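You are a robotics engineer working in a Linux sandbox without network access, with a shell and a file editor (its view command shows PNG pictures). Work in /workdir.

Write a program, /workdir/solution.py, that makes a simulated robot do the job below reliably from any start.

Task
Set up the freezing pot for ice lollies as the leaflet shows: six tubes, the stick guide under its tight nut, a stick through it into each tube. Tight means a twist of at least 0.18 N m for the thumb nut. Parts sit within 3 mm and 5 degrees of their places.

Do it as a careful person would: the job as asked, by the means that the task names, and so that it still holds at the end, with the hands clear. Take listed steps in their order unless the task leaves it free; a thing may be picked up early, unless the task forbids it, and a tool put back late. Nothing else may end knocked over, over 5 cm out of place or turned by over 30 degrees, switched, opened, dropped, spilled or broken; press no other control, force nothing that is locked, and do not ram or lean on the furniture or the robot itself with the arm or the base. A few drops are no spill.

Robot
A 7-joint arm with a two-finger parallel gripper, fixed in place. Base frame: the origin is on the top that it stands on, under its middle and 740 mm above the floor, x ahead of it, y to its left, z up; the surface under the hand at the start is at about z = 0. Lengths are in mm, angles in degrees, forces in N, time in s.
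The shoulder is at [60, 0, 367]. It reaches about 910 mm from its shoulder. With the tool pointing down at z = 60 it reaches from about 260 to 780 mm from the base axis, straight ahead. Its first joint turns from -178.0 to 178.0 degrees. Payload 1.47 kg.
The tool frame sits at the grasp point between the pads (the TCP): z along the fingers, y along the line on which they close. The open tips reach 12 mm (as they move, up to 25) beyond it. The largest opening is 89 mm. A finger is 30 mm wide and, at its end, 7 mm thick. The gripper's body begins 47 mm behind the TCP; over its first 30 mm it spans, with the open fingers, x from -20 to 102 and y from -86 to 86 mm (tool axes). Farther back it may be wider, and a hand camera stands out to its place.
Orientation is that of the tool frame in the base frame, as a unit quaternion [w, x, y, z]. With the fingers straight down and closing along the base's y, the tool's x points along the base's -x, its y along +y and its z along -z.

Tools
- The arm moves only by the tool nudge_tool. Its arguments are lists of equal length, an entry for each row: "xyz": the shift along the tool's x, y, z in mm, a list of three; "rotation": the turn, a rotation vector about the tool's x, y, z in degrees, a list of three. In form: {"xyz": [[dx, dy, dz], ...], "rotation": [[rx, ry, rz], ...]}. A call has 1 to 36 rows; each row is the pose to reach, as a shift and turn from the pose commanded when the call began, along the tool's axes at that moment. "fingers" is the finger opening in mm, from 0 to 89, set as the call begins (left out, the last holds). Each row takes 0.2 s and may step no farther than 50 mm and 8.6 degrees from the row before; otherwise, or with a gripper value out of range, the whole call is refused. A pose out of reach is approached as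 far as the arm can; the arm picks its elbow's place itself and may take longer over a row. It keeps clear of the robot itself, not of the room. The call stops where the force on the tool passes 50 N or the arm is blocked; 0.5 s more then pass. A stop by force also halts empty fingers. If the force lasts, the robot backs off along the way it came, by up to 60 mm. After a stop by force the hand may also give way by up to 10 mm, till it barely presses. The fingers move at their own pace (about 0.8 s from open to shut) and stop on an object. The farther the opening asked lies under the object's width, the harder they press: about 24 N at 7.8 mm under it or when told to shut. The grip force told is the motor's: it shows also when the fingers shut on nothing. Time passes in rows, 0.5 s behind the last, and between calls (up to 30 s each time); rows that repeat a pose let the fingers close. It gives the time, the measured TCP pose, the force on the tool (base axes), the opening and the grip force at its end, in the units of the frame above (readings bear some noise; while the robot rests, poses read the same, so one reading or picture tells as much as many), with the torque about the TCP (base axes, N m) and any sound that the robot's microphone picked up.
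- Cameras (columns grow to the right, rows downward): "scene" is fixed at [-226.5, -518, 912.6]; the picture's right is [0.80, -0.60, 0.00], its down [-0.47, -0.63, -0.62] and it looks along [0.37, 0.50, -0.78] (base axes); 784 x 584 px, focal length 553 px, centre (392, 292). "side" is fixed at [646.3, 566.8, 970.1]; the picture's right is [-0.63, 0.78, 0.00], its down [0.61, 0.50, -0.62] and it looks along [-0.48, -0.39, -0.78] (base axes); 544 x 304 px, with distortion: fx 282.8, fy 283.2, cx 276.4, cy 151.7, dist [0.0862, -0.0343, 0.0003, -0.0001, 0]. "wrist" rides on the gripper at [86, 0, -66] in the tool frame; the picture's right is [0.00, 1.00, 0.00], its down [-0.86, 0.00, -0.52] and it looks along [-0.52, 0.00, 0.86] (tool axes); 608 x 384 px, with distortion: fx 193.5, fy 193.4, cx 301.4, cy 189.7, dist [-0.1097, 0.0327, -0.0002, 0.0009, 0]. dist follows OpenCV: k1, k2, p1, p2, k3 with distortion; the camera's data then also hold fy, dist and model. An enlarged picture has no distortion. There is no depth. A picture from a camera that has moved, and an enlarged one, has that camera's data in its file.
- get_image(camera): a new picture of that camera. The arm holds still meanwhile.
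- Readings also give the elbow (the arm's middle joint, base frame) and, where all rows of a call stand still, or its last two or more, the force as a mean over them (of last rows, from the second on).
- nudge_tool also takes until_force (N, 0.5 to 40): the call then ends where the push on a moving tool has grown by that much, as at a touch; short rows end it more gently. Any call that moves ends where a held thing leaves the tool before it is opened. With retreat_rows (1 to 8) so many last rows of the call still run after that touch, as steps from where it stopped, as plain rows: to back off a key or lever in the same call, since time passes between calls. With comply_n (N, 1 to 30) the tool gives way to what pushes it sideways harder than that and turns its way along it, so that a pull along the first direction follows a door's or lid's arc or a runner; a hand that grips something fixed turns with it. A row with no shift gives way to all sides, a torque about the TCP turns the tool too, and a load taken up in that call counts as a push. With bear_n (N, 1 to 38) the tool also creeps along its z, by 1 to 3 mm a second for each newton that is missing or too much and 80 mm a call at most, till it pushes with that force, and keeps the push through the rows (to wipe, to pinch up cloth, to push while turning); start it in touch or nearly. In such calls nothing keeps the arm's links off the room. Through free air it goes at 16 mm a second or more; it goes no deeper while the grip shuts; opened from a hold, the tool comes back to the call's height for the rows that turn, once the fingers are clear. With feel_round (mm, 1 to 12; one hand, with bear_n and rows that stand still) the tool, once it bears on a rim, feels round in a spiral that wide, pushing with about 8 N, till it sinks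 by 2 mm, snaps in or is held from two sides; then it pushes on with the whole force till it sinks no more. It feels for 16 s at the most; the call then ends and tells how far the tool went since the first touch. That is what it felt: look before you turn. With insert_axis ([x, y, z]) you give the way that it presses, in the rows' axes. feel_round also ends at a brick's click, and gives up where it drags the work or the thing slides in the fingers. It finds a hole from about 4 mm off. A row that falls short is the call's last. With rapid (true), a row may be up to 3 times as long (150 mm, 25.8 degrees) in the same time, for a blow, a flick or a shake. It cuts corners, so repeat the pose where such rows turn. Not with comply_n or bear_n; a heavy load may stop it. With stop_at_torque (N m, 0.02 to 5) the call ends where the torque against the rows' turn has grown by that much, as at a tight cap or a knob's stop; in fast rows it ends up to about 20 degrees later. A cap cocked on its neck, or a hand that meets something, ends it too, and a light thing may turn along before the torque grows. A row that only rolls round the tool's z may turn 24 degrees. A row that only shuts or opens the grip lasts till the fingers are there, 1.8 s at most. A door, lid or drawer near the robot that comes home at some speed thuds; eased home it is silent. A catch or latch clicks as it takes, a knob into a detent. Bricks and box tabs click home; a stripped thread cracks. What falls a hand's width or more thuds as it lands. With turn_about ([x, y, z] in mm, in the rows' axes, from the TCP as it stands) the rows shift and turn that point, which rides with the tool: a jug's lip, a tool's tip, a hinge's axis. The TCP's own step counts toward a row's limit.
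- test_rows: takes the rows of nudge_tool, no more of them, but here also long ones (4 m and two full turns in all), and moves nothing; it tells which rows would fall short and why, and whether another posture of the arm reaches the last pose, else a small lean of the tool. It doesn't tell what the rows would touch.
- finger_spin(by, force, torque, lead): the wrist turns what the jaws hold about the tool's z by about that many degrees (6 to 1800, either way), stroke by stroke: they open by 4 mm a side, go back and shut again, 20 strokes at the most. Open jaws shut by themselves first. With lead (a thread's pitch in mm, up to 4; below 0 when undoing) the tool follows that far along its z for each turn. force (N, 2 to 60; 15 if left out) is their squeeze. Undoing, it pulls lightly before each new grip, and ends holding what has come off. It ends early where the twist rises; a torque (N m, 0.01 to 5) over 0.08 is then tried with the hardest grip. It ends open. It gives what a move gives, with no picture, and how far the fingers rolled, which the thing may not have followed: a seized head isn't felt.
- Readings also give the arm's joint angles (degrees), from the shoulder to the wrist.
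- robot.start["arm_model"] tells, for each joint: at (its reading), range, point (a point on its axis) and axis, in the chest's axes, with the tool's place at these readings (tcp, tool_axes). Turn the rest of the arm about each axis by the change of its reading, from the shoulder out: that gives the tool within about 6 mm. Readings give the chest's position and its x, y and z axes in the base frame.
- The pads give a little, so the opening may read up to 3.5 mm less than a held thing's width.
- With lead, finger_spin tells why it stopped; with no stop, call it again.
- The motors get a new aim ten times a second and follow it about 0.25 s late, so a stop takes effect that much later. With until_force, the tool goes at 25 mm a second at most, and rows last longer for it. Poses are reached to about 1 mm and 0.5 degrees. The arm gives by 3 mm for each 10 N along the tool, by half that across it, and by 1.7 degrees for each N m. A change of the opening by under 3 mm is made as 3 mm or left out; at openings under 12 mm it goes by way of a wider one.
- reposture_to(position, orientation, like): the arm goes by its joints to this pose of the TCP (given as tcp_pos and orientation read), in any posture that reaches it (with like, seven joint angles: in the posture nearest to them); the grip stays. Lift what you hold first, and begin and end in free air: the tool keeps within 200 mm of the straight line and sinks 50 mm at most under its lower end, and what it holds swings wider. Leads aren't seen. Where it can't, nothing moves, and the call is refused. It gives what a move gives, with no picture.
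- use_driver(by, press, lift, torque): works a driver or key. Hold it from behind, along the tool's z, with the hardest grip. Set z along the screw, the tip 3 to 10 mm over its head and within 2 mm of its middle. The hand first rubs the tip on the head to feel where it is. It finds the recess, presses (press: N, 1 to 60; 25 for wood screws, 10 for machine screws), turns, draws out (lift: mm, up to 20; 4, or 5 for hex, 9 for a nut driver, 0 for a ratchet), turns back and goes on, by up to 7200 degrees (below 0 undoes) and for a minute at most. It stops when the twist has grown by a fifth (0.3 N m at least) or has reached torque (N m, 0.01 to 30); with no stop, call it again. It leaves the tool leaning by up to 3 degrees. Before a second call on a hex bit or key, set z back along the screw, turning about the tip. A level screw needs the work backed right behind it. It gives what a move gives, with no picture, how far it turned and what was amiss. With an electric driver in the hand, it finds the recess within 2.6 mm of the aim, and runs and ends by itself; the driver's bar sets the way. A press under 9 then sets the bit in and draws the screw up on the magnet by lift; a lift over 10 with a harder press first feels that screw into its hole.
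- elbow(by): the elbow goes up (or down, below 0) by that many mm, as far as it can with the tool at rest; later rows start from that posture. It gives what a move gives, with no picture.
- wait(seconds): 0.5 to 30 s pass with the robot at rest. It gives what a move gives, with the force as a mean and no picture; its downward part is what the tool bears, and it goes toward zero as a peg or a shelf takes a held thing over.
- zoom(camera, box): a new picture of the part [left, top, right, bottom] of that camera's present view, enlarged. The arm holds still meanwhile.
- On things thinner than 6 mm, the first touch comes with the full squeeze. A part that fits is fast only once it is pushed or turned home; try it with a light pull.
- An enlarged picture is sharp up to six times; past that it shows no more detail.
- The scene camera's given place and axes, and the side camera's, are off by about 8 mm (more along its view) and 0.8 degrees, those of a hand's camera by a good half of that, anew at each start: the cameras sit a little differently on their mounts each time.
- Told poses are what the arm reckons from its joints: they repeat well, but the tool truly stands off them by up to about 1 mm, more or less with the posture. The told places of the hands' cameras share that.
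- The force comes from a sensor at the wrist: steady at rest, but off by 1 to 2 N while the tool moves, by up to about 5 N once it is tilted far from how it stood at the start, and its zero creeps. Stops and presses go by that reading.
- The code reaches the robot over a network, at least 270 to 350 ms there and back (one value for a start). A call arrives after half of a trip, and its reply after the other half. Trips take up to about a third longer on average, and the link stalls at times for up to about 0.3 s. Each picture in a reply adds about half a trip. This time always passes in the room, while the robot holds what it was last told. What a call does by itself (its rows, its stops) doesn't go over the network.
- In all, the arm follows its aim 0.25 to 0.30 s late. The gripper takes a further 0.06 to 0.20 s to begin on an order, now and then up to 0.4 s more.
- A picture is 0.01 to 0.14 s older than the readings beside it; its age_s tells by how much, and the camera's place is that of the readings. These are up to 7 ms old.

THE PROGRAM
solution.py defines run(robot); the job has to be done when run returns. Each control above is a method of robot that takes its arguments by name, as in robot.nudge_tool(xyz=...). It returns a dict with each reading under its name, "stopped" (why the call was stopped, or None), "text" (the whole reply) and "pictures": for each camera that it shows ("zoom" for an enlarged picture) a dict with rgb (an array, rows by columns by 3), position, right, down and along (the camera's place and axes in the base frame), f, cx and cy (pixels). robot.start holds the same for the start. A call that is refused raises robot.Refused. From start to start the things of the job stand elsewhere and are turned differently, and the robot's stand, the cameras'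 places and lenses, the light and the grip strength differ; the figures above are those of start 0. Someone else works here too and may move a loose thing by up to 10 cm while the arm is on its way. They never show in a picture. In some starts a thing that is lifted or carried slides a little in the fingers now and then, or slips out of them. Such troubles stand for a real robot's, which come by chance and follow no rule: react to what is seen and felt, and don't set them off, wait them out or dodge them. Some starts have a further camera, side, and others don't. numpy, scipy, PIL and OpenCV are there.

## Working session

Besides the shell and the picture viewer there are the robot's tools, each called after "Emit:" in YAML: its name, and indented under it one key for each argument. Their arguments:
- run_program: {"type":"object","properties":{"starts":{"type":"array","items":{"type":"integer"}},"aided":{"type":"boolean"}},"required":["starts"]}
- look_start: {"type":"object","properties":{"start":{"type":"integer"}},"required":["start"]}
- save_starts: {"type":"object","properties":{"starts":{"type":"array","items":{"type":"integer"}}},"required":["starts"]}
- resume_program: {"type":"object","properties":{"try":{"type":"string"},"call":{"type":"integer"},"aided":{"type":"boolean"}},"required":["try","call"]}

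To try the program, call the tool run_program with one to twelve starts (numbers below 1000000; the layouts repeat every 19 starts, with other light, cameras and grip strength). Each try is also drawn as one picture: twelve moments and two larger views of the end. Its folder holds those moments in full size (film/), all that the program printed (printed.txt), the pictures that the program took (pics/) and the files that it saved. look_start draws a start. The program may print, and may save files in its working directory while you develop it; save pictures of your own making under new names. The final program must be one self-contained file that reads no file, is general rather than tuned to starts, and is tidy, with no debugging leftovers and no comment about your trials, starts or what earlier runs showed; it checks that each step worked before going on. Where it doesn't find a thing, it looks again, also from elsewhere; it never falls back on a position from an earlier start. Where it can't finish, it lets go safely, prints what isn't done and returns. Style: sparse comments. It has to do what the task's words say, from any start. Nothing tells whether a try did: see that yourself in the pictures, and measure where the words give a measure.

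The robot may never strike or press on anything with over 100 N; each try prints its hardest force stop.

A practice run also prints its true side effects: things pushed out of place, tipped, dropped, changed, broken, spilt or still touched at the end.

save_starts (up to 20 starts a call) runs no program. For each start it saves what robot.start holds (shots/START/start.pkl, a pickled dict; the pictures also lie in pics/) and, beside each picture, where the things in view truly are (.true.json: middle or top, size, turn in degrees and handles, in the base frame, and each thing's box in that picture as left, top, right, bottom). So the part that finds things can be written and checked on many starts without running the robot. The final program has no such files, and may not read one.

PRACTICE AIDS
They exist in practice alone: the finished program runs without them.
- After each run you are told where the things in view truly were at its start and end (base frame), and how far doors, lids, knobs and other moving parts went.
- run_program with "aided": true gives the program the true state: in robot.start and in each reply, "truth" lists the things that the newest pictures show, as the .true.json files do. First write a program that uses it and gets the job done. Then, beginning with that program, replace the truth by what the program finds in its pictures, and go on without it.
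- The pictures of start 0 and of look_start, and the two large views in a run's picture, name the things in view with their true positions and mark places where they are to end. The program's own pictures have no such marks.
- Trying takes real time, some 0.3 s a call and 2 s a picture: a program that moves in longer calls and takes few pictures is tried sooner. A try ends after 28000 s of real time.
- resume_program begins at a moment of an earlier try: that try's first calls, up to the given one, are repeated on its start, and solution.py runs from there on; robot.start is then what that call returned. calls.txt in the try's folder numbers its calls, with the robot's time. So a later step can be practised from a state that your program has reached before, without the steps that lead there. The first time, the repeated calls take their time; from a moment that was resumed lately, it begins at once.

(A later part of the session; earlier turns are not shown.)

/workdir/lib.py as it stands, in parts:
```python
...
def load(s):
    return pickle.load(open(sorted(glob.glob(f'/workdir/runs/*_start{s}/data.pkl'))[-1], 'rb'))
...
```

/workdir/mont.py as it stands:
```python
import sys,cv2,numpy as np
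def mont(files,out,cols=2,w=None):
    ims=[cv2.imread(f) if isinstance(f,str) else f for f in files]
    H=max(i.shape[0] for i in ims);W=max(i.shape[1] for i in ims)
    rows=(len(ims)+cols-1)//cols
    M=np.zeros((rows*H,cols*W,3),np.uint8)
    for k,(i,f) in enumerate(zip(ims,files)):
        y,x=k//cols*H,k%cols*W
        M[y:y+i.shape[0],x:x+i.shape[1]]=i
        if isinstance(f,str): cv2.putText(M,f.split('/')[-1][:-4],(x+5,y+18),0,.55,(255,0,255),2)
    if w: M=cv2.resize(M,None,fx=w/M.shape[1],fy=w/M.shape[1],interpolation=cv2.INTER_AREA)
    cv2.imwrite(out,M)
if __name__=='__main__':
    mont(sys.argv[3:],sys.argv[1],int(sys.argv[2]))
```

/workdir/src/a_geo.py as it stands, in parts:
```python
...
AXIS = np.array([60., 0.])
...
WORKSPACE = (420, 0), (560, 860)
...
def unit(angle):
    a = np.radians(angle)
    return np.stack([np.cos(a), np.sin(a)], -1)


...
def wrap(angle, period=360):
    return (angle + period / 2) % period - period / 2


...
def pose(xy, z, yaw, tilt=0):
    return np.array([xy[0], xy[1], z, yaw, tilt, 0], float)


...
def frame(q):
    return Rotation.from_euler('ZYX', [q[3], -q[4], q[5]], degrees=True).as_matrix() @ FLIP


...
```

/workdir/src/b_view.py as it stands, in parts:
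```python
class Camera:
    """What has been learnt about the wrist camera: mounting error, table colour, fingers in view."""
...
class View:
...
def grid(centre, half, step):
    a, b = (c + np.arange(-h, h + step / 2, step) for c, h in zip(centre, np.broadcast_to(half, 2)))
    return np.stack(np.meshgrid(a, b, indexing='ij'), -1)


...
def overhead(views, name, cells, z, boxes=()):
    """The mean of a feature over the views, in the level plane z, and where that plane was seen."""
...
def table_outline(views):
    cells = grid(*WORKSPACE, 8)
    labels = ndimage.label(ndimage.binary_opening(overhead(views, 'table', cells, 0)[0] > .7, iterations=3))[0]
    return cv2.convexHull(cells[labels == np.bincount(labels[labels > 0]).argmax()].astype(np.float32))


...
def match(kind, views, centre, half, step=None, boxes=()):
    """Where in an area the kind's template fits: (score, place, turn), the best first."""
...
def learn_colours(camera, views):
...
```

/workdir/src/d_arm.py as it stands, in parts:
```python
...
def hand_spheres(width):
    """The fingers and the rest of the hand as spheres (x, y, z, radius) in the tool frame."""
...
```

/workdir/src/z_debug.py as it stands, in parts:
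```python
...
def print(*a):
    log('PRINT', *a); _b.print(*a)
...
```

View /tmp/a.png

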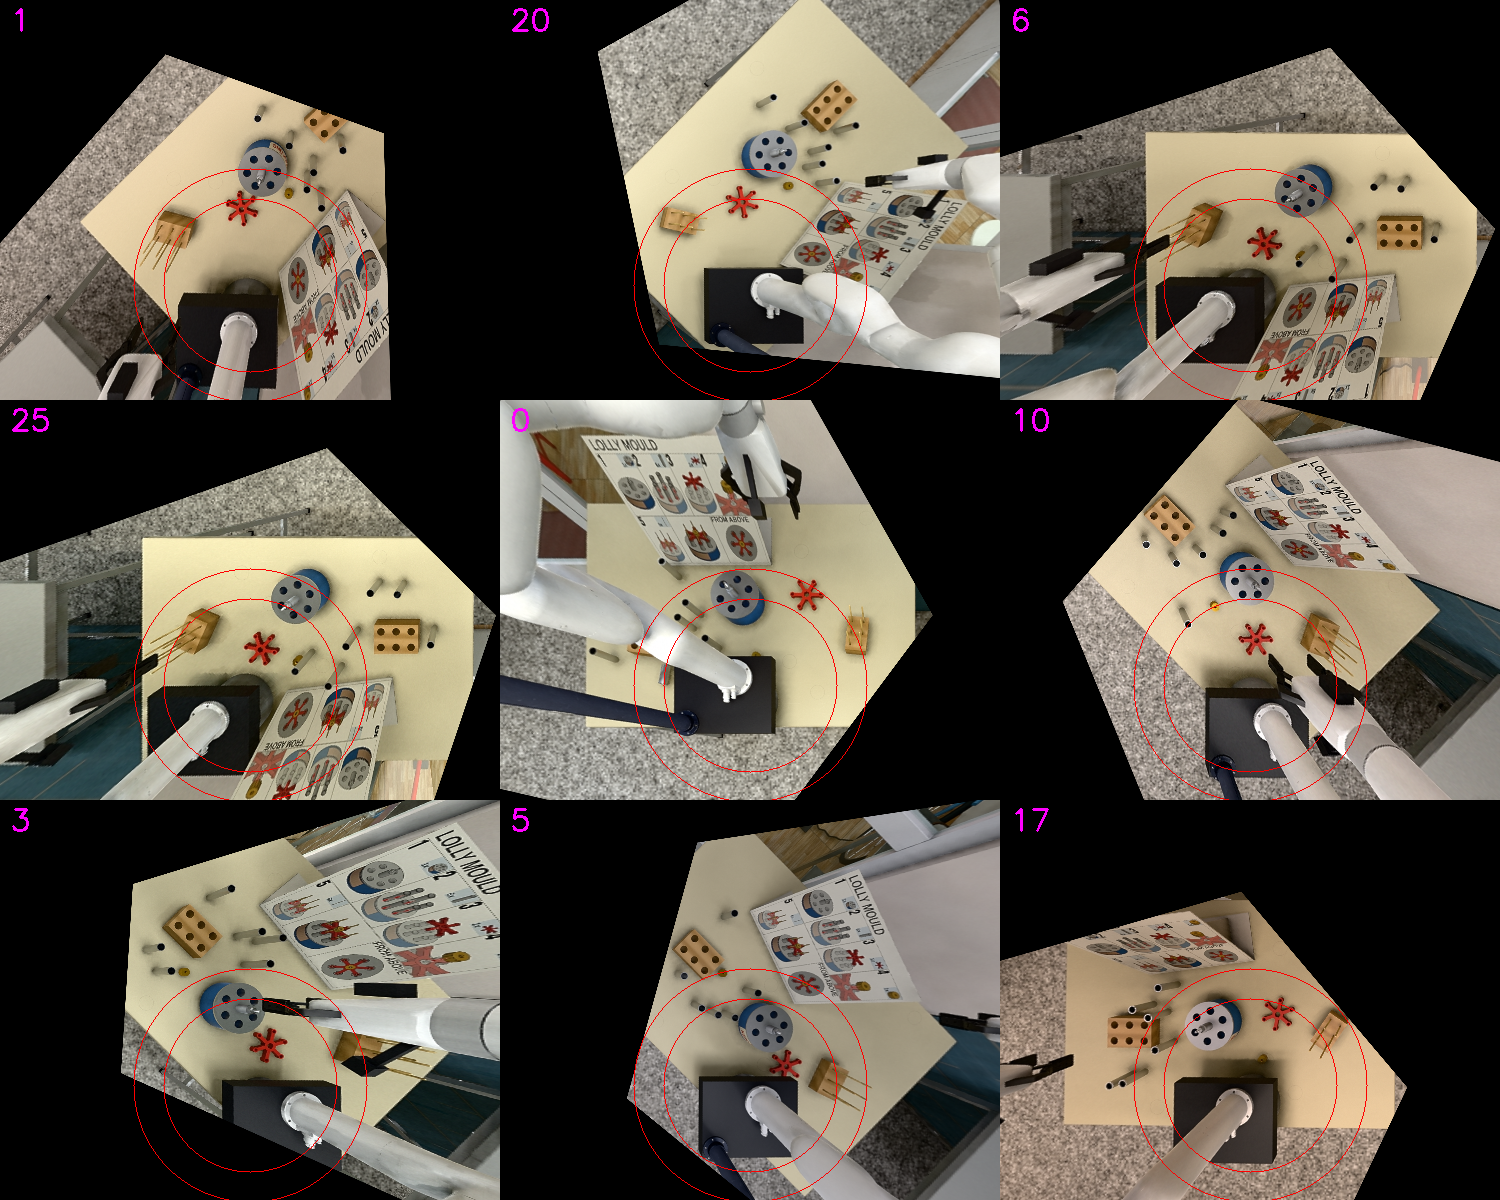

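```bash
cd /workdir && cat > t32.py <<'E'
from lib import *
import os
for L in range(19):
    best=None
    for f in sorted(glob.glob('runs/*_start*/data.pkl'))[::-1]:
        s=int(f.split('start')[1].split('/')[0])
        if s%19==L:
            D=pickle.load(open(f,'rb'))
            if isinstance(D,dict) and 'log' in D and sum(l['tag'].startswith('picture<overview') for l in D['log'])>=8: best=s;break
    if best is None: print(L,'none'); continue
    cam=Camera(); views=[View(l['pic'],cam,True) for l in D['log'] if l['tag'].startswith('picture<overview')][:8]
    learn_colours(cam,views)
    hull=table_outline(views)[:,0]
    lf=[t for t in json.load(open(f'shots/{L}/pics/000_scene.true.json'))['things'] if t['name']=='leaflet'][0]
    _,xy,yaw=match('leaflet',views,*WORKSPACE)[0]
    e=np.roll(hull,-1,0)-hull; ln=np.linalg.norm(e,axis=1); ang=np.degrees(np.arctan2(e[:,1],e[:,0]))
    # width-minimising normal
    ns=yaw+90+np.arange(-25,26); w=np.ptp(hull@unit(ns).T,axis=0); n=ns[w.argmin()]
    print(L,best,'leaflet',xy,round(yaw),lf['yaw'],'normal',round(wrap(n)),'rel',round(n-yaw-90),'width',round(w.min()),'edge behind leaflet',round((hull@unit(n)).max()-xy@unit(n)),'from axis',round((hull@unit(n)).max()-AXIS@unit(n)), 'start',np.round(views[0].told[0]))
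E
OMP_NUM_THREADS=4 python t32.py; python - <<'E'
import pickle,numpy as np
for s in range(39):
    d=pickle.load(open(f'/workdir/shots/{s}/start.pkl','rb')); print(s,np.round(d['tcp_pos']),end='; ')
E
```

```text
0 [ 382. -262.  360.]; 1 [364. 144. 303.]; 2 [ 268. -278.  339.]; 3 [439. 304. 292.]; 4 [124. 481. 360.]; 5 [ 436. -306.  360.]; 6 [455. -81. 315.]; 7 [376. 344. 331.]; 8 [461. -45. 329.]; 9 [ 230. -276.  279.]; 10 [451. 102. 308.]; 11 [ 436. -155.  343.]; 12 [ 313. -217.  313.]; 13 [360. 172. 309.]; 14 [ 448. -116.  320.]; 15 [334. 133. 346.]; 16 [440. 303. 297.]; 17 [312. 364. 289.]; 18 [458.  44. 319.]; 19 [478.  24. 288.]; 20 [ 428. -175.  328.]; 21 [ 337. -246.  290.]; 22 [461.  43. 268.]; 23 [420. 330. 329.]; 24 [421. 120. 340.]; 25 [456. -77. 303.]; 26 [493. 206. 260.]; 27 [264. 257. 327.]; 28 [ 396. -239.  361.]; 29 [444. 129. 338.]; 30 [ 411. -311.  270.]; 31 [ 289. -265.  362.]; 32 [286. 330. 294.]; 33 [ 377. -319.  356.]; 34 [478.  -6. 322.]; 35 [ 411. -213.  325.]; 36 [445. 185. 339.]; 37 [ 324. -246.  315.]; 38 [462. -34. 323.]; Traceback (most recent call last):
  File "/workdir/t32.py", line 14, in <module>
    lf=[t for t in json.load(open(f'shots/{L}/pics/000_scene.true.json'))['things'] if t['name']=='leaflet'][0]
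       ~~~~~~~~~~~~~~~~~~~~~~~~~~~~~~~~~~~~~~~~~~~~~~~~~~~~~~~~~~~~~~~~~~~~~~~~~~~~~~~~~~~~~~~~~~~~~~~~~~~~~^^^
IndexError: list index out of range
```

```bash
cd /workdir && sed -i "s/^    lf=\[t for t in .*/    lf=([t for g in glob.glob(f'shots\/{L}\/pics\/*.true.json') for t in json.load(open(g))['things'] if t['name']=='leaflet']+[dict(yaw=None)])[0]/" t32.py && OMP_NUM_THREADS=4 python t32.py
```

```text
0 76 leaflet [640. 140.] 275 None normal 0 rel -5 width 906 edge behind leaflet 157 from axis 737 start [212. 465. 458.]
1 96 leaflet [ 250. -320.] 144 None normal -151 rel -25 width 827 edge behind leaflet 43 from axis 32 start [213. 466. 454.]
2 78 leaflet [890.  40.] 321 None normal 26 rel -25 width 931 edge behind leaflet 111 from axis 876 start [ 210. -466.  456.]
3 79 leaflet [ 660. -200.] 223 None normal -36 rel 11 width 831 edge behind leaflet 127 from axis 728 start [ 209. -466.  457.]
4 80 leaflet [620. 210.] 275 None normal 0 rel -5 width 902 edge behind leaflet 183 from axis 743 start [212. 465. 457.]
5 119 leaflet [ 630. -180.] 209 -154.0 normal -38 rel 23 width 851 edge behind leaflet 170 from axis 732 start [212. 465. 457.]
6 82 leaflet [ -20. -390.] 98 None normal -180 rel -8 width 792 edge behind leaflet 121 from axis 202 start [ 210. -466.  458.]
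7 45 leaflet [570. 280.] 275 -90.0 normal 0 rel -5 width 889 edge behind leaflet 227 from axis 737 start [ 210. -466.  458.]
8 46 leaflet [650. 170.] 275 -88.0 normal 0 rel -5 width 894 edge behind leaflet 145 from axis 735 start [213. 466. 457.]
9 47 leaflet [ 640. -210.] 223 None normal -40 rel 7 width 856 edge behind leaflet 114 from axis 691 start [212. 465. 457.]
10 none
11 none
12 107 leaflet [660.  90.] 275 None normal 0 rel -5 width 898 edge behind leaflet 137 from axis 737 start [ 209. -465.  458.]
13 108 leaflet [580. 310.] 268 -93.0 normal 0 rel 2 width 898 edge behind leaflet 214 from axis 736 start [212. 465. 458.]
14 109 leaflet [ 490. -290.] 229 -129.0 normal -45 rel -4 width 900 edge behind leaflet 207 from axis 716 start [ 210. -465.  458.]
15 72 leaflet [590. 290.] 262 -94.0 normal 1 rel 9 width 906 edge behind leaflet 206 from axis 740 start [ 209. -466.  457.]
16 111 leaflet [ 590. -320.] 229 None normal -43 rel -2 width 889 edge behind leaflet 152 from axis 758 start [ 210. -466.  458.]
17 none
18 113 leaflet [ 710. -220.] 223 None normal -36 rel 11 width 840 edge behind leaflet 84 from axis 737 start [212. 465. 458.]
```

```bash
cd /workdir && cat > t33.py <<'E'
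from lib import *
q=np.array([168.2,-455.4,348.4,-75.0,40.7,-6.3])
n=unit(-135)
for q,w in (q,82.5),(pose(AXIS+470*unit(-72),350,-72,42),89),(pose(AXIS+350*unit(-72),350,-72,12),89):
    S=np.vstack(hand_spheres(w)); P=q[:3]+S[:,:3]@frame(q).T
    print('support',(P[:,:2]@n+S[:,3]).max(), 'tcp',q[:2]@n)
def outline(views):
    cells = grid((420,0),(900,1000), 8)
    labels = ndimage.label(ndimage.binary_opening(overhead(views, 'table', cells, 0)[0] > .6, iterations=3))[0]
    return cv2.convexHull(cells[labels == np.bincount(labels[labels > 0]).argmax()].astype(np.float32))
seen=set()
for f in sorted(glob.glob('runs/*_start*/data.pkl'))[::-1]:
    s=int(f.split('start')[1].split('/')[0])
    if s in seen: continue
    D=pickle.load(open(f,'rb'))
    if not(isinstance(D,dict) and 'log' in D and sum(l.get('tag','').startswith('picture<overview') for l in D['log'])>=8): continue
    seen.add(s)
    cam=Camera(); V=[View(l['pic'],cam,True) for l in D['log'] if l['tag'].startswith('picture<overview')][:8]
    side=np.sign(V[0].told[0][1]); views=[]; az=[]
    for i,r,a in (6,350,-24),(5,350,24),(7,350,-72),(3,470,-72),(2,470,-24),(1,470,24),(0,470,72),(4,350,72):
        pass
    out=[]
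    for i,r,a in (5,350,24),(6,350,-24),(7,350,-72),(3,470,-72),(2,470,-24),(1,470,24),(0,470,72),(4,350,72):
        a*=side
        b=next(a*p for p in np.linspace(1,0,13) if abs(a*p)<25 or cv2.pointPolygonTest(T,tuple(AXIS+r*unit(a*p)),True)>70)
        out.append(int(b)); views.append(V[i]); learn_colours(cam,views); T=outline(views)
    _,xy,yaw=match('leaflet',views,*WORKSPACE)[0]
    hull=T[:,0]; ys=yaw+np.arange(-30,31); area=np.ptp(hull@unit(ys).T,axis=0)*np.ptp(hull@unit(ys+90).T,axis=0); n=ys[area.argmin()]+90
    print(s%19,s,out,'normal',round(wrap(n)),'edge',round((hull@unit(n)).max()-xy@unit(n)),'from axis',round((hull@unit(n)).max()-AXIS@unit(n)),np.ptp(hull@unit(n)).round(),np.ptp(hull@unit(n+90)).round())
E
OMP_NUM_THREADS=4 python t33.py | sort -n
```

```text
0 38 [-24, 24, 72, 72, 24, -24, -72, -72] normal 0 edge 167 from axis 747 912.0 1336.0
0 57 [24, -24, -72, -72, -24, 24, 72, 72] normal 0 edge 165 from axis 755 911.0 1344.0
0 76 [24, -24, -72, -72, -24, 24, 72, 72] normal 0 edge 161 from axis 741 906.0 1321.0
support 196.94762362464357 tcp 116.47026803764852
support 238.42529566955153 tcp 170.94912800639415
support 257.28900590487206 tcp 203.08106755677647
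1 39 [-24, 24, 72, 72, 24, -24, -54, -54] normal -135 edge 148 from axis 240 894.0 1312.0
1 77 [-24, 24, 72, 72, 24, -24, -60, -54] normal -135 edge 272 from axis 371 1024.0 1318.0
1 96 [24, -24, -48, -54, -24, 24, 72, 72] normal -135 edge 148 from axis 240 882.0 1290.0
2 40 [24, -24, -54, -54, -24, 24, 60, 60] normal 45 edge 150 from axis 768 917.0 1347.0
2 59 [-24, 24, 66, 60, 24, -24, -54, -54] normal 45 edge 131 from axis 763 909.0 1353.0
2 78 [-24, 24, 66, 60, 24, -24, -48, -54] normal 45 edge 201 from axis 819 951.0 1293.0
3 41 [-24, 24, 54, 48, 24, -24, -72, -72] normal -45 edge 188 from axis 766 907.0 1334.0
3 79 [-24, 24, 54, 48, 24, -24, -72, -72] normal -45 edge 184 from axis 747 888.0 1306.0
4 42 [24, -24, -72, -54, -24, 24, 72, 72] normal -1 edge 180 from axis 728 888.0 1311.0
4 80 [24, -24, -72, -54, -24, 24, 72, 72] normal 0 edge 179 from axis 739 902.0 1321.0
5 100 [24, -24, -72, -72, -24, 24, 48, 54] normal -45 edge 216 from axis 756 898.0 1319.0
5 119 [24, -24, -72, -72, -24, 24, 54, 54] normal -45 edge 229 from axis 762 910.0 1333.0
5 43 [-24, 24, 54, 54, 24, -24, -72, -72] normal -45 edge 225 from axis 750 898.0 1315.0
5 81 [-24, 24, 54, 54, 24, -24, -72, -72] normal -45 edge 218 from axis 743 887.0 1305.0
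6 44 [-24, 24, 72, 42, 24, -24, -72, -72] normal -180 edge 228 from axis 319 908.0 1329.0
6 82 [-24, 24, 66, 42, 24, -24, -72, -72] normal -179 edge 222 from axis 310 898.0 1317.0
7 45 [-24, 24, 72, 72, 24, -24, -54, -72] normal 0 edge 223 from axis 733 888.0 1329.0
8 46 [24, -24, -72, -72, -24, 24, 72, 72] normal 0 edge 149 from axis 739 896.0 1313.0
9 47 [24, -24, -72, -72, -24, 24, 54, 60] normal -45 edge 145 from axis 701 890.0 1313.0
12 107 [-24, 24, 72, 72, 24, -24, -72, -72] normal 0 edge 133 from axis 733 898.0 1313.0
13 108 [24, -24, -72, -54, -24, 24, 72, 72] normal 0 edge 218 from axis 740 906.0 1337.0
13 51 [-24, 24, 72, 72, 24, -24, -54, -72] normal 0 edge 216 from axis 738 905.0 1317.0
14 109 [-24, 24, 60, 54, 24, -24, -72, -72] normal -45 edge 219 from axis 728 917.0 1325.0
14 90 [-24, 24, 60, 54, 24, -24, -72, -72] normal -45 edge 196 from axis 706 895.0 1319.0
15 53 [-24, 24, 72, 72, 24, -24, -54, -72] normal 0 edge 212 from axis 741 904.0 1315.0
15 72 [-24, 24, 72, 72, 24, -24, -54, -72] normal 0 edge 212 from axis 741 905.0 1330.0
16 111 [-24, 24, 54, 48, 24, -24, -72, -72] normal -46 edge 169 from axis 767 911.0 1347.0
18 113 [24, -24, -72, -72, -24, 24, 48, 54] normal -45 edge 145 from axis 757 904.0 1321.0
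18 56 [24, -24, -72, -72, -24, 24, 48, 54] normal -45 edge 145 from axis 768 906.0 1325.0
```

```bash
cd /workdir && cat > t34.py <<'E'
from lib import *
ims=[]
for s in 77,78,96,44,82,39:
    D=load(s); cam=Camera(); V=[View(l['pic'],cam,True) for l in D['log'] if l['tag'].startswith('picture<overview')][:8]
    learn_colours(cam,V)
    cells = grid((420,0),(900,1000), 8)
    m=overhead(V,'table',cells,0)[0]
    im=cv2.cvtColor((m*255).astype('u1'),cv2.COLOR_GRAY2BGR); im[m>.7]=(255,255,0)
    ims.append(cv2.resize(im[::-1,::-1],None,fx=2,fy=2))
mont(ims,'/tmp/a.png',3)
E
python t34.py
```

```text
(no output)
```

View /tmp/a.png

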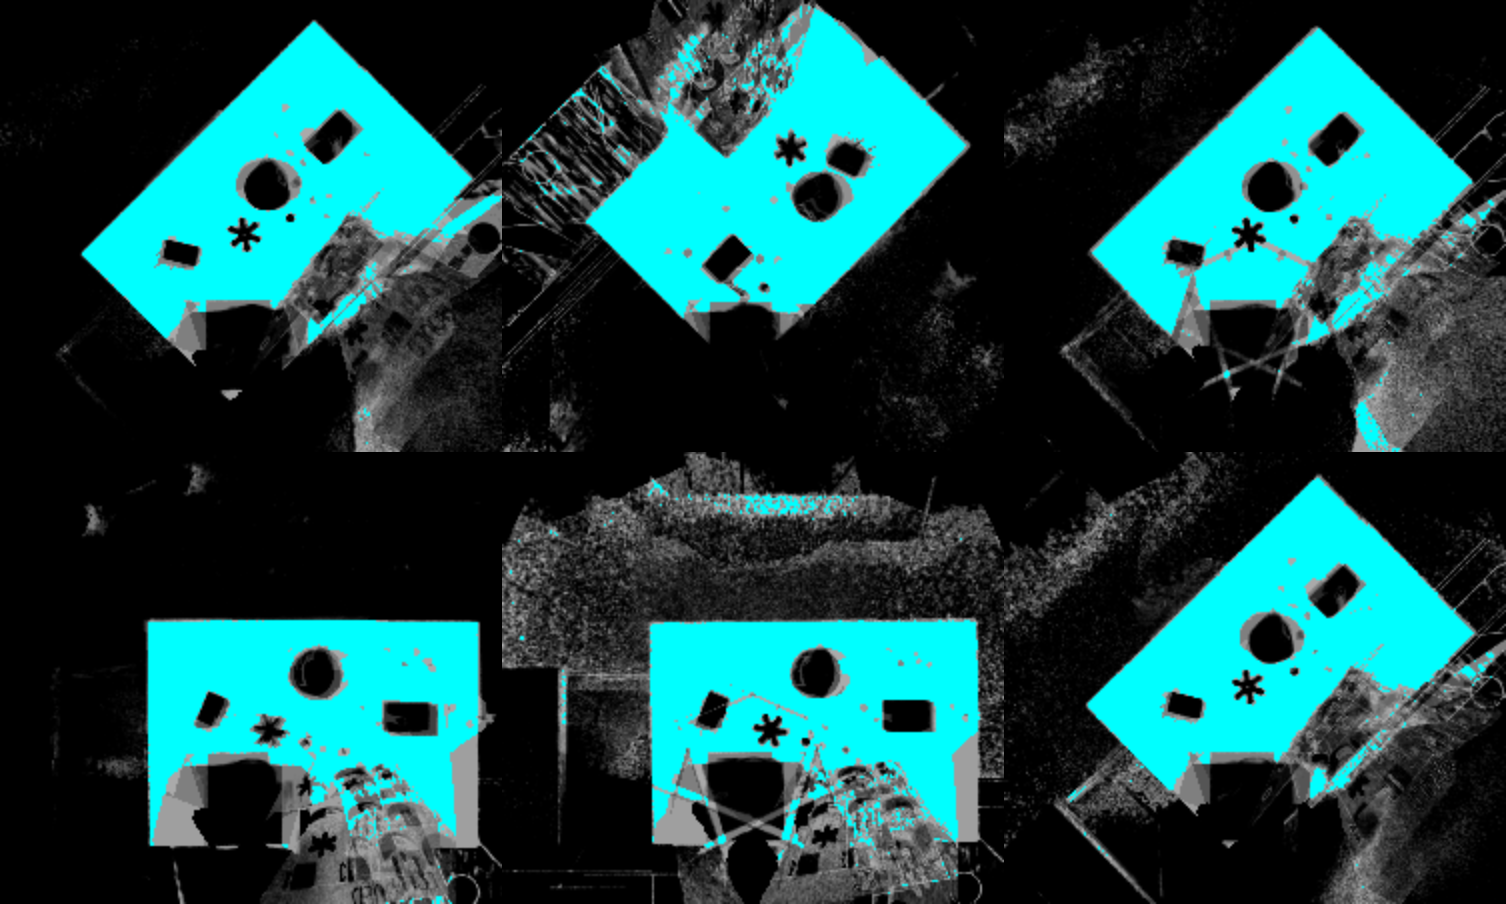

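```bash
cd /workdir && sed -i 's/> .6, iter/> .7, iter/' t33.py && OMP_NUM_THREADS=4 python t33.py | sort -n | cut -c1-120; cat mock.py t16.py; cat ed.py
```

```text
0 38 [-24, 24, 60, 24, 24, -24, -72, -72] normal 0 edge 167 from axis 747 912.0 1336.0
0 57 [24, -24, -60, -60, -24, 24, 72, 72] normal -1 edge 165 from axis 752 904.0 1338.0
0 76 [24, -24, -66, -66, -24, 24, 72, 72] normal 0 edge 161 from axis 741 906.0 1321.0
support 196.94762362464357 tcp 116.47026803764852
support 238.42529566955153 tcp 170.94912800639415
support 257.28900590487206 tcp 203.08106755677647
1 39 [-24, 24, 66, 66, 24, -24, -54, -48] normal -135 edge 148 from axis 240 894.0 1312.0
1 77 [-24, 24, 66, 66, 24, -24, -54, -48] normal -135 edge 147 from axis 246 899.0 1318.0
1 96 [24, -24, -48, -48, -24, 24, 72, 72] normal -135 edge 143 from axis 235 877.0 1284.0
2 40 [24, -24, -54, -54, -24, 24, 60, 60] normal 45 edge 145 from axis 763 912.0 1305.0
2 59 [-24, 24, 54, 60, 24, -24, -54, -54] normal 45 edge 131 from axis 763 909.0 1339.0
2 78 [-24, 24, 60, 60, 24, -24, -48, -54] normal 45 edge 196 from axis 813 945.0 1293.0
3 41 [-24, 24, 48, 48, 24, -24, -72, -72] normal -45 edge 188 from axis 766 906.0 1333.0
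3 79 [-24, 24, 54, 48, 24, -24, -72, -72] normal -45 edge 183 from axis 747 888.0 1305.0
4 42 [24, -24, -54, -54, -24, 24, 72, 72] normal -1 edge 180 from axis 728 882.0 1310.0
4 80 [24, -24, -54, -54, -24, 24, 72, 72] normal 0 edge 179 from axis 739 902.0 1321.0
5 100 [24, -24, -66, -72, -24, 24, 48, 54] normal -45 edge 216 from axis 756 898.0 1318.0
5 119 [24, -24, -66, -72, -24, 24, 54, 54] normal -45 edge 228 from axis 761 909.0 1327.0
5 43 [-24, 24, 54, 24, 24, -24, -72, -72] normal -45 edge 225 from axis 750 893.0 1311.0
5 81 [-24, 24, 54, 54, 24, -24, -72, -72] normal -45 edge 208 from axis 733 875.0 1293.0
6 44 [-24, 24, 54, 42, 24, -24, -72, -72] normal 179 edge 140 from axis 225 820.0 1317.0
6 82 [-24, 24, 54, 42, 24, -24, -72, -72] normal -180 edge 173 from axis 255 841.0 1312.0
7 45 [-24, 24, 24, 24, 24, -24, -54, -72] normal 0 edge 223 from axis 733 888.0 1321.0
8 46 [24, -24, -54, -66, -24, 24, 72, 72] normal 0 edge 143 from axis 733 890.0 1313.0
9 47 [24, -24, -24, -24, -24, 24, 54, 60] normal -45 edge 144 from axis 701 888.0 1310.0
12 107 [-24, 24, 24, 24, 24, -24, -72, -72] normal 0 edge 133 from axis 733 898.0 1313.0
13 108 [24, -24, -48, -54, -24, 24, 72, 72] normal 0 edge 218 from axis 740 898.0 1331.0
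13 51 [-24, 24, 60, 66, 24, -24, -54, -72] normal 0 edge 210 from axis 731 898.0 1313.0
14 109 [-24, 24, 54, 54, 24, -24, -72, -72] normal -45 edge 207 from axis 716 900.0 1324.0
14 90 [-24, 24, 54, 54, 24, -24, -72, -72] normal -45 edge 196 from axis 706 889.0 1313.0
15 53 [-24, 24, 72, 72, 24, -24, -54, -72] normal 0 edge 204 from axis 733 896.0 1314.0
15 72 [-24, 24, 72, 72, 24, -24, -54, -72] normal 0 edge 212 from axis 741 904.0 1330.0
16 111 [-24, 24, 48, 48, 24, -24, -72, -72] normal -45 edge 167 from axis 768 900.0 1336.0
18 113 [24, -24, -72, -72, -24, 24, 48, 54] normal -44 edge 146 from axis 764 900.0 1323.0
18 56 [24, -24, -72, -72, -24, 24, 48, 54] normal -45 edge 145 from axis 768 906.0 1324.0
# kinematic dry run of the whole job on true layouts (no pictures)
import lib
from lib import *
lib.log=lambda *a: None
class Fake:
    class Refused(Exception): pass
    def __init__(s,st): s.start=st
from t7 import layout
class MArm(Arm):
    def rows(s,poses,**o):
        for q in poses:
            j=posture(q)
            if j is not None: s.joints=j
        s.at=s.aim=np.array(poses[-1]); s.reply=dict(stopped=None,wrist_torque=[0,0,0])
        if 'fingers' in o: s.width=o['fingers']
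    def swing(s,j): s.joints=j; s.at=s.aim=s.pose_of(*chain(j)[:2])
    def feel(s,q,force=4,step=4): s.rows([moved(q,UP*{3.5:5,2.5:4}.get(force,0))]); return force==3.5
class MJob(Job):
    def look_at(s,t): pass
    def zoom_on(s,*a): return type('V',(),dict(wide=0))
    def open_end(s,t): return t.yaw
    def look_at_pot(s,yaw=None):
        yaws=[yaw]*(yaw is not None)+[polar(s.pot.xy)[0]+t for t in (0,60,-60,120,-120)]
        q=next(s.pot_views(yaws),None)
        if q is None: raise Trouble('no pot view')
        s.travel(q)
    def hover(s,thing,options):
        g=super().hover(thing,options); s.g=g; return g
    def pick(s,thing,options=grasps):
        grip=s.arm.grip; s.arm.grip=lambda w: grip(w or GRIPS[s.g.grip][1])
        g=super().pick(thing,options); del s.arm.grip
        s.out.append(f"{g.grip[0] if g.grip[0]!='f' else 'F'}{g.pose[4]:.0f}".replace('0','',int(g.pose[4]==0))); return g
    def fit_tube(s): s.tubes.add(s.insert('tube',84))
    def fit_guide(s): s.insert('guide',112); s.guide_on=True
    def fit_nut(s): s.insert('nut',112); s.nut_on=True
    def tighten_nut(s): s.out.append(f'T{s.turning_range()[1]}'); s.tight=True
    def fit_stick(s): s.sticks.add(s.insert('stick',112))
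def make(s,T=None):
    j=MJob(Fake(pickle.load(open(f'shots/{s}/start.pkl','rb')))); j.arm=MArm(j.robot); j.out=[]
    j.arm.swing(posture(pose((410,0),350,0)))
    j.table=np.array([[-100,-800],[850,-800],[850,800],[-100,800]],np.float32)[:,None]
    for th in T or layout(s):
        if th.kind=='pot': j.pot=th
        else: j.things.append(th)
    return j
def dry(j):
    try:
        while j.left_to_do(): j.left_to_do()[0][0]()
    except Trouble as e: j.out.append('!! '+str(e))
    return ' '.join(j.out)
from mock import *
from multiprocessing import Pool
def f(s):
    t=time.time(); j=make(s); return f'{s} r{polar(j.pot.xy)[1]:.0f} {dry(j)} ({time.time()-t:.0f}s)'
if __name__=='__main__':
    print('\n'.join(Pool(2).map(f,range(19))))
def sub(f,a,b):
    s=open(f).read(); assert s.count(a)==1,(f,a,s.count(a)); open(f,'w').write(s.replace(a,b))
def between(f,a,z,b):
    s=open(f).read(); assert s.count(a)==1,(f,a,s.count(a)); i=s.index(a); j=s.index(z,i) if z else len(s); open(f,'w').write(s[:i]+b+s[j:])
G,V,F,A,P,J,S=('/workdir/src/'+n+'.py' for n in('a_geo','b_view','c_fit','d_arm','d_plan','e_job','f_steps'))
```

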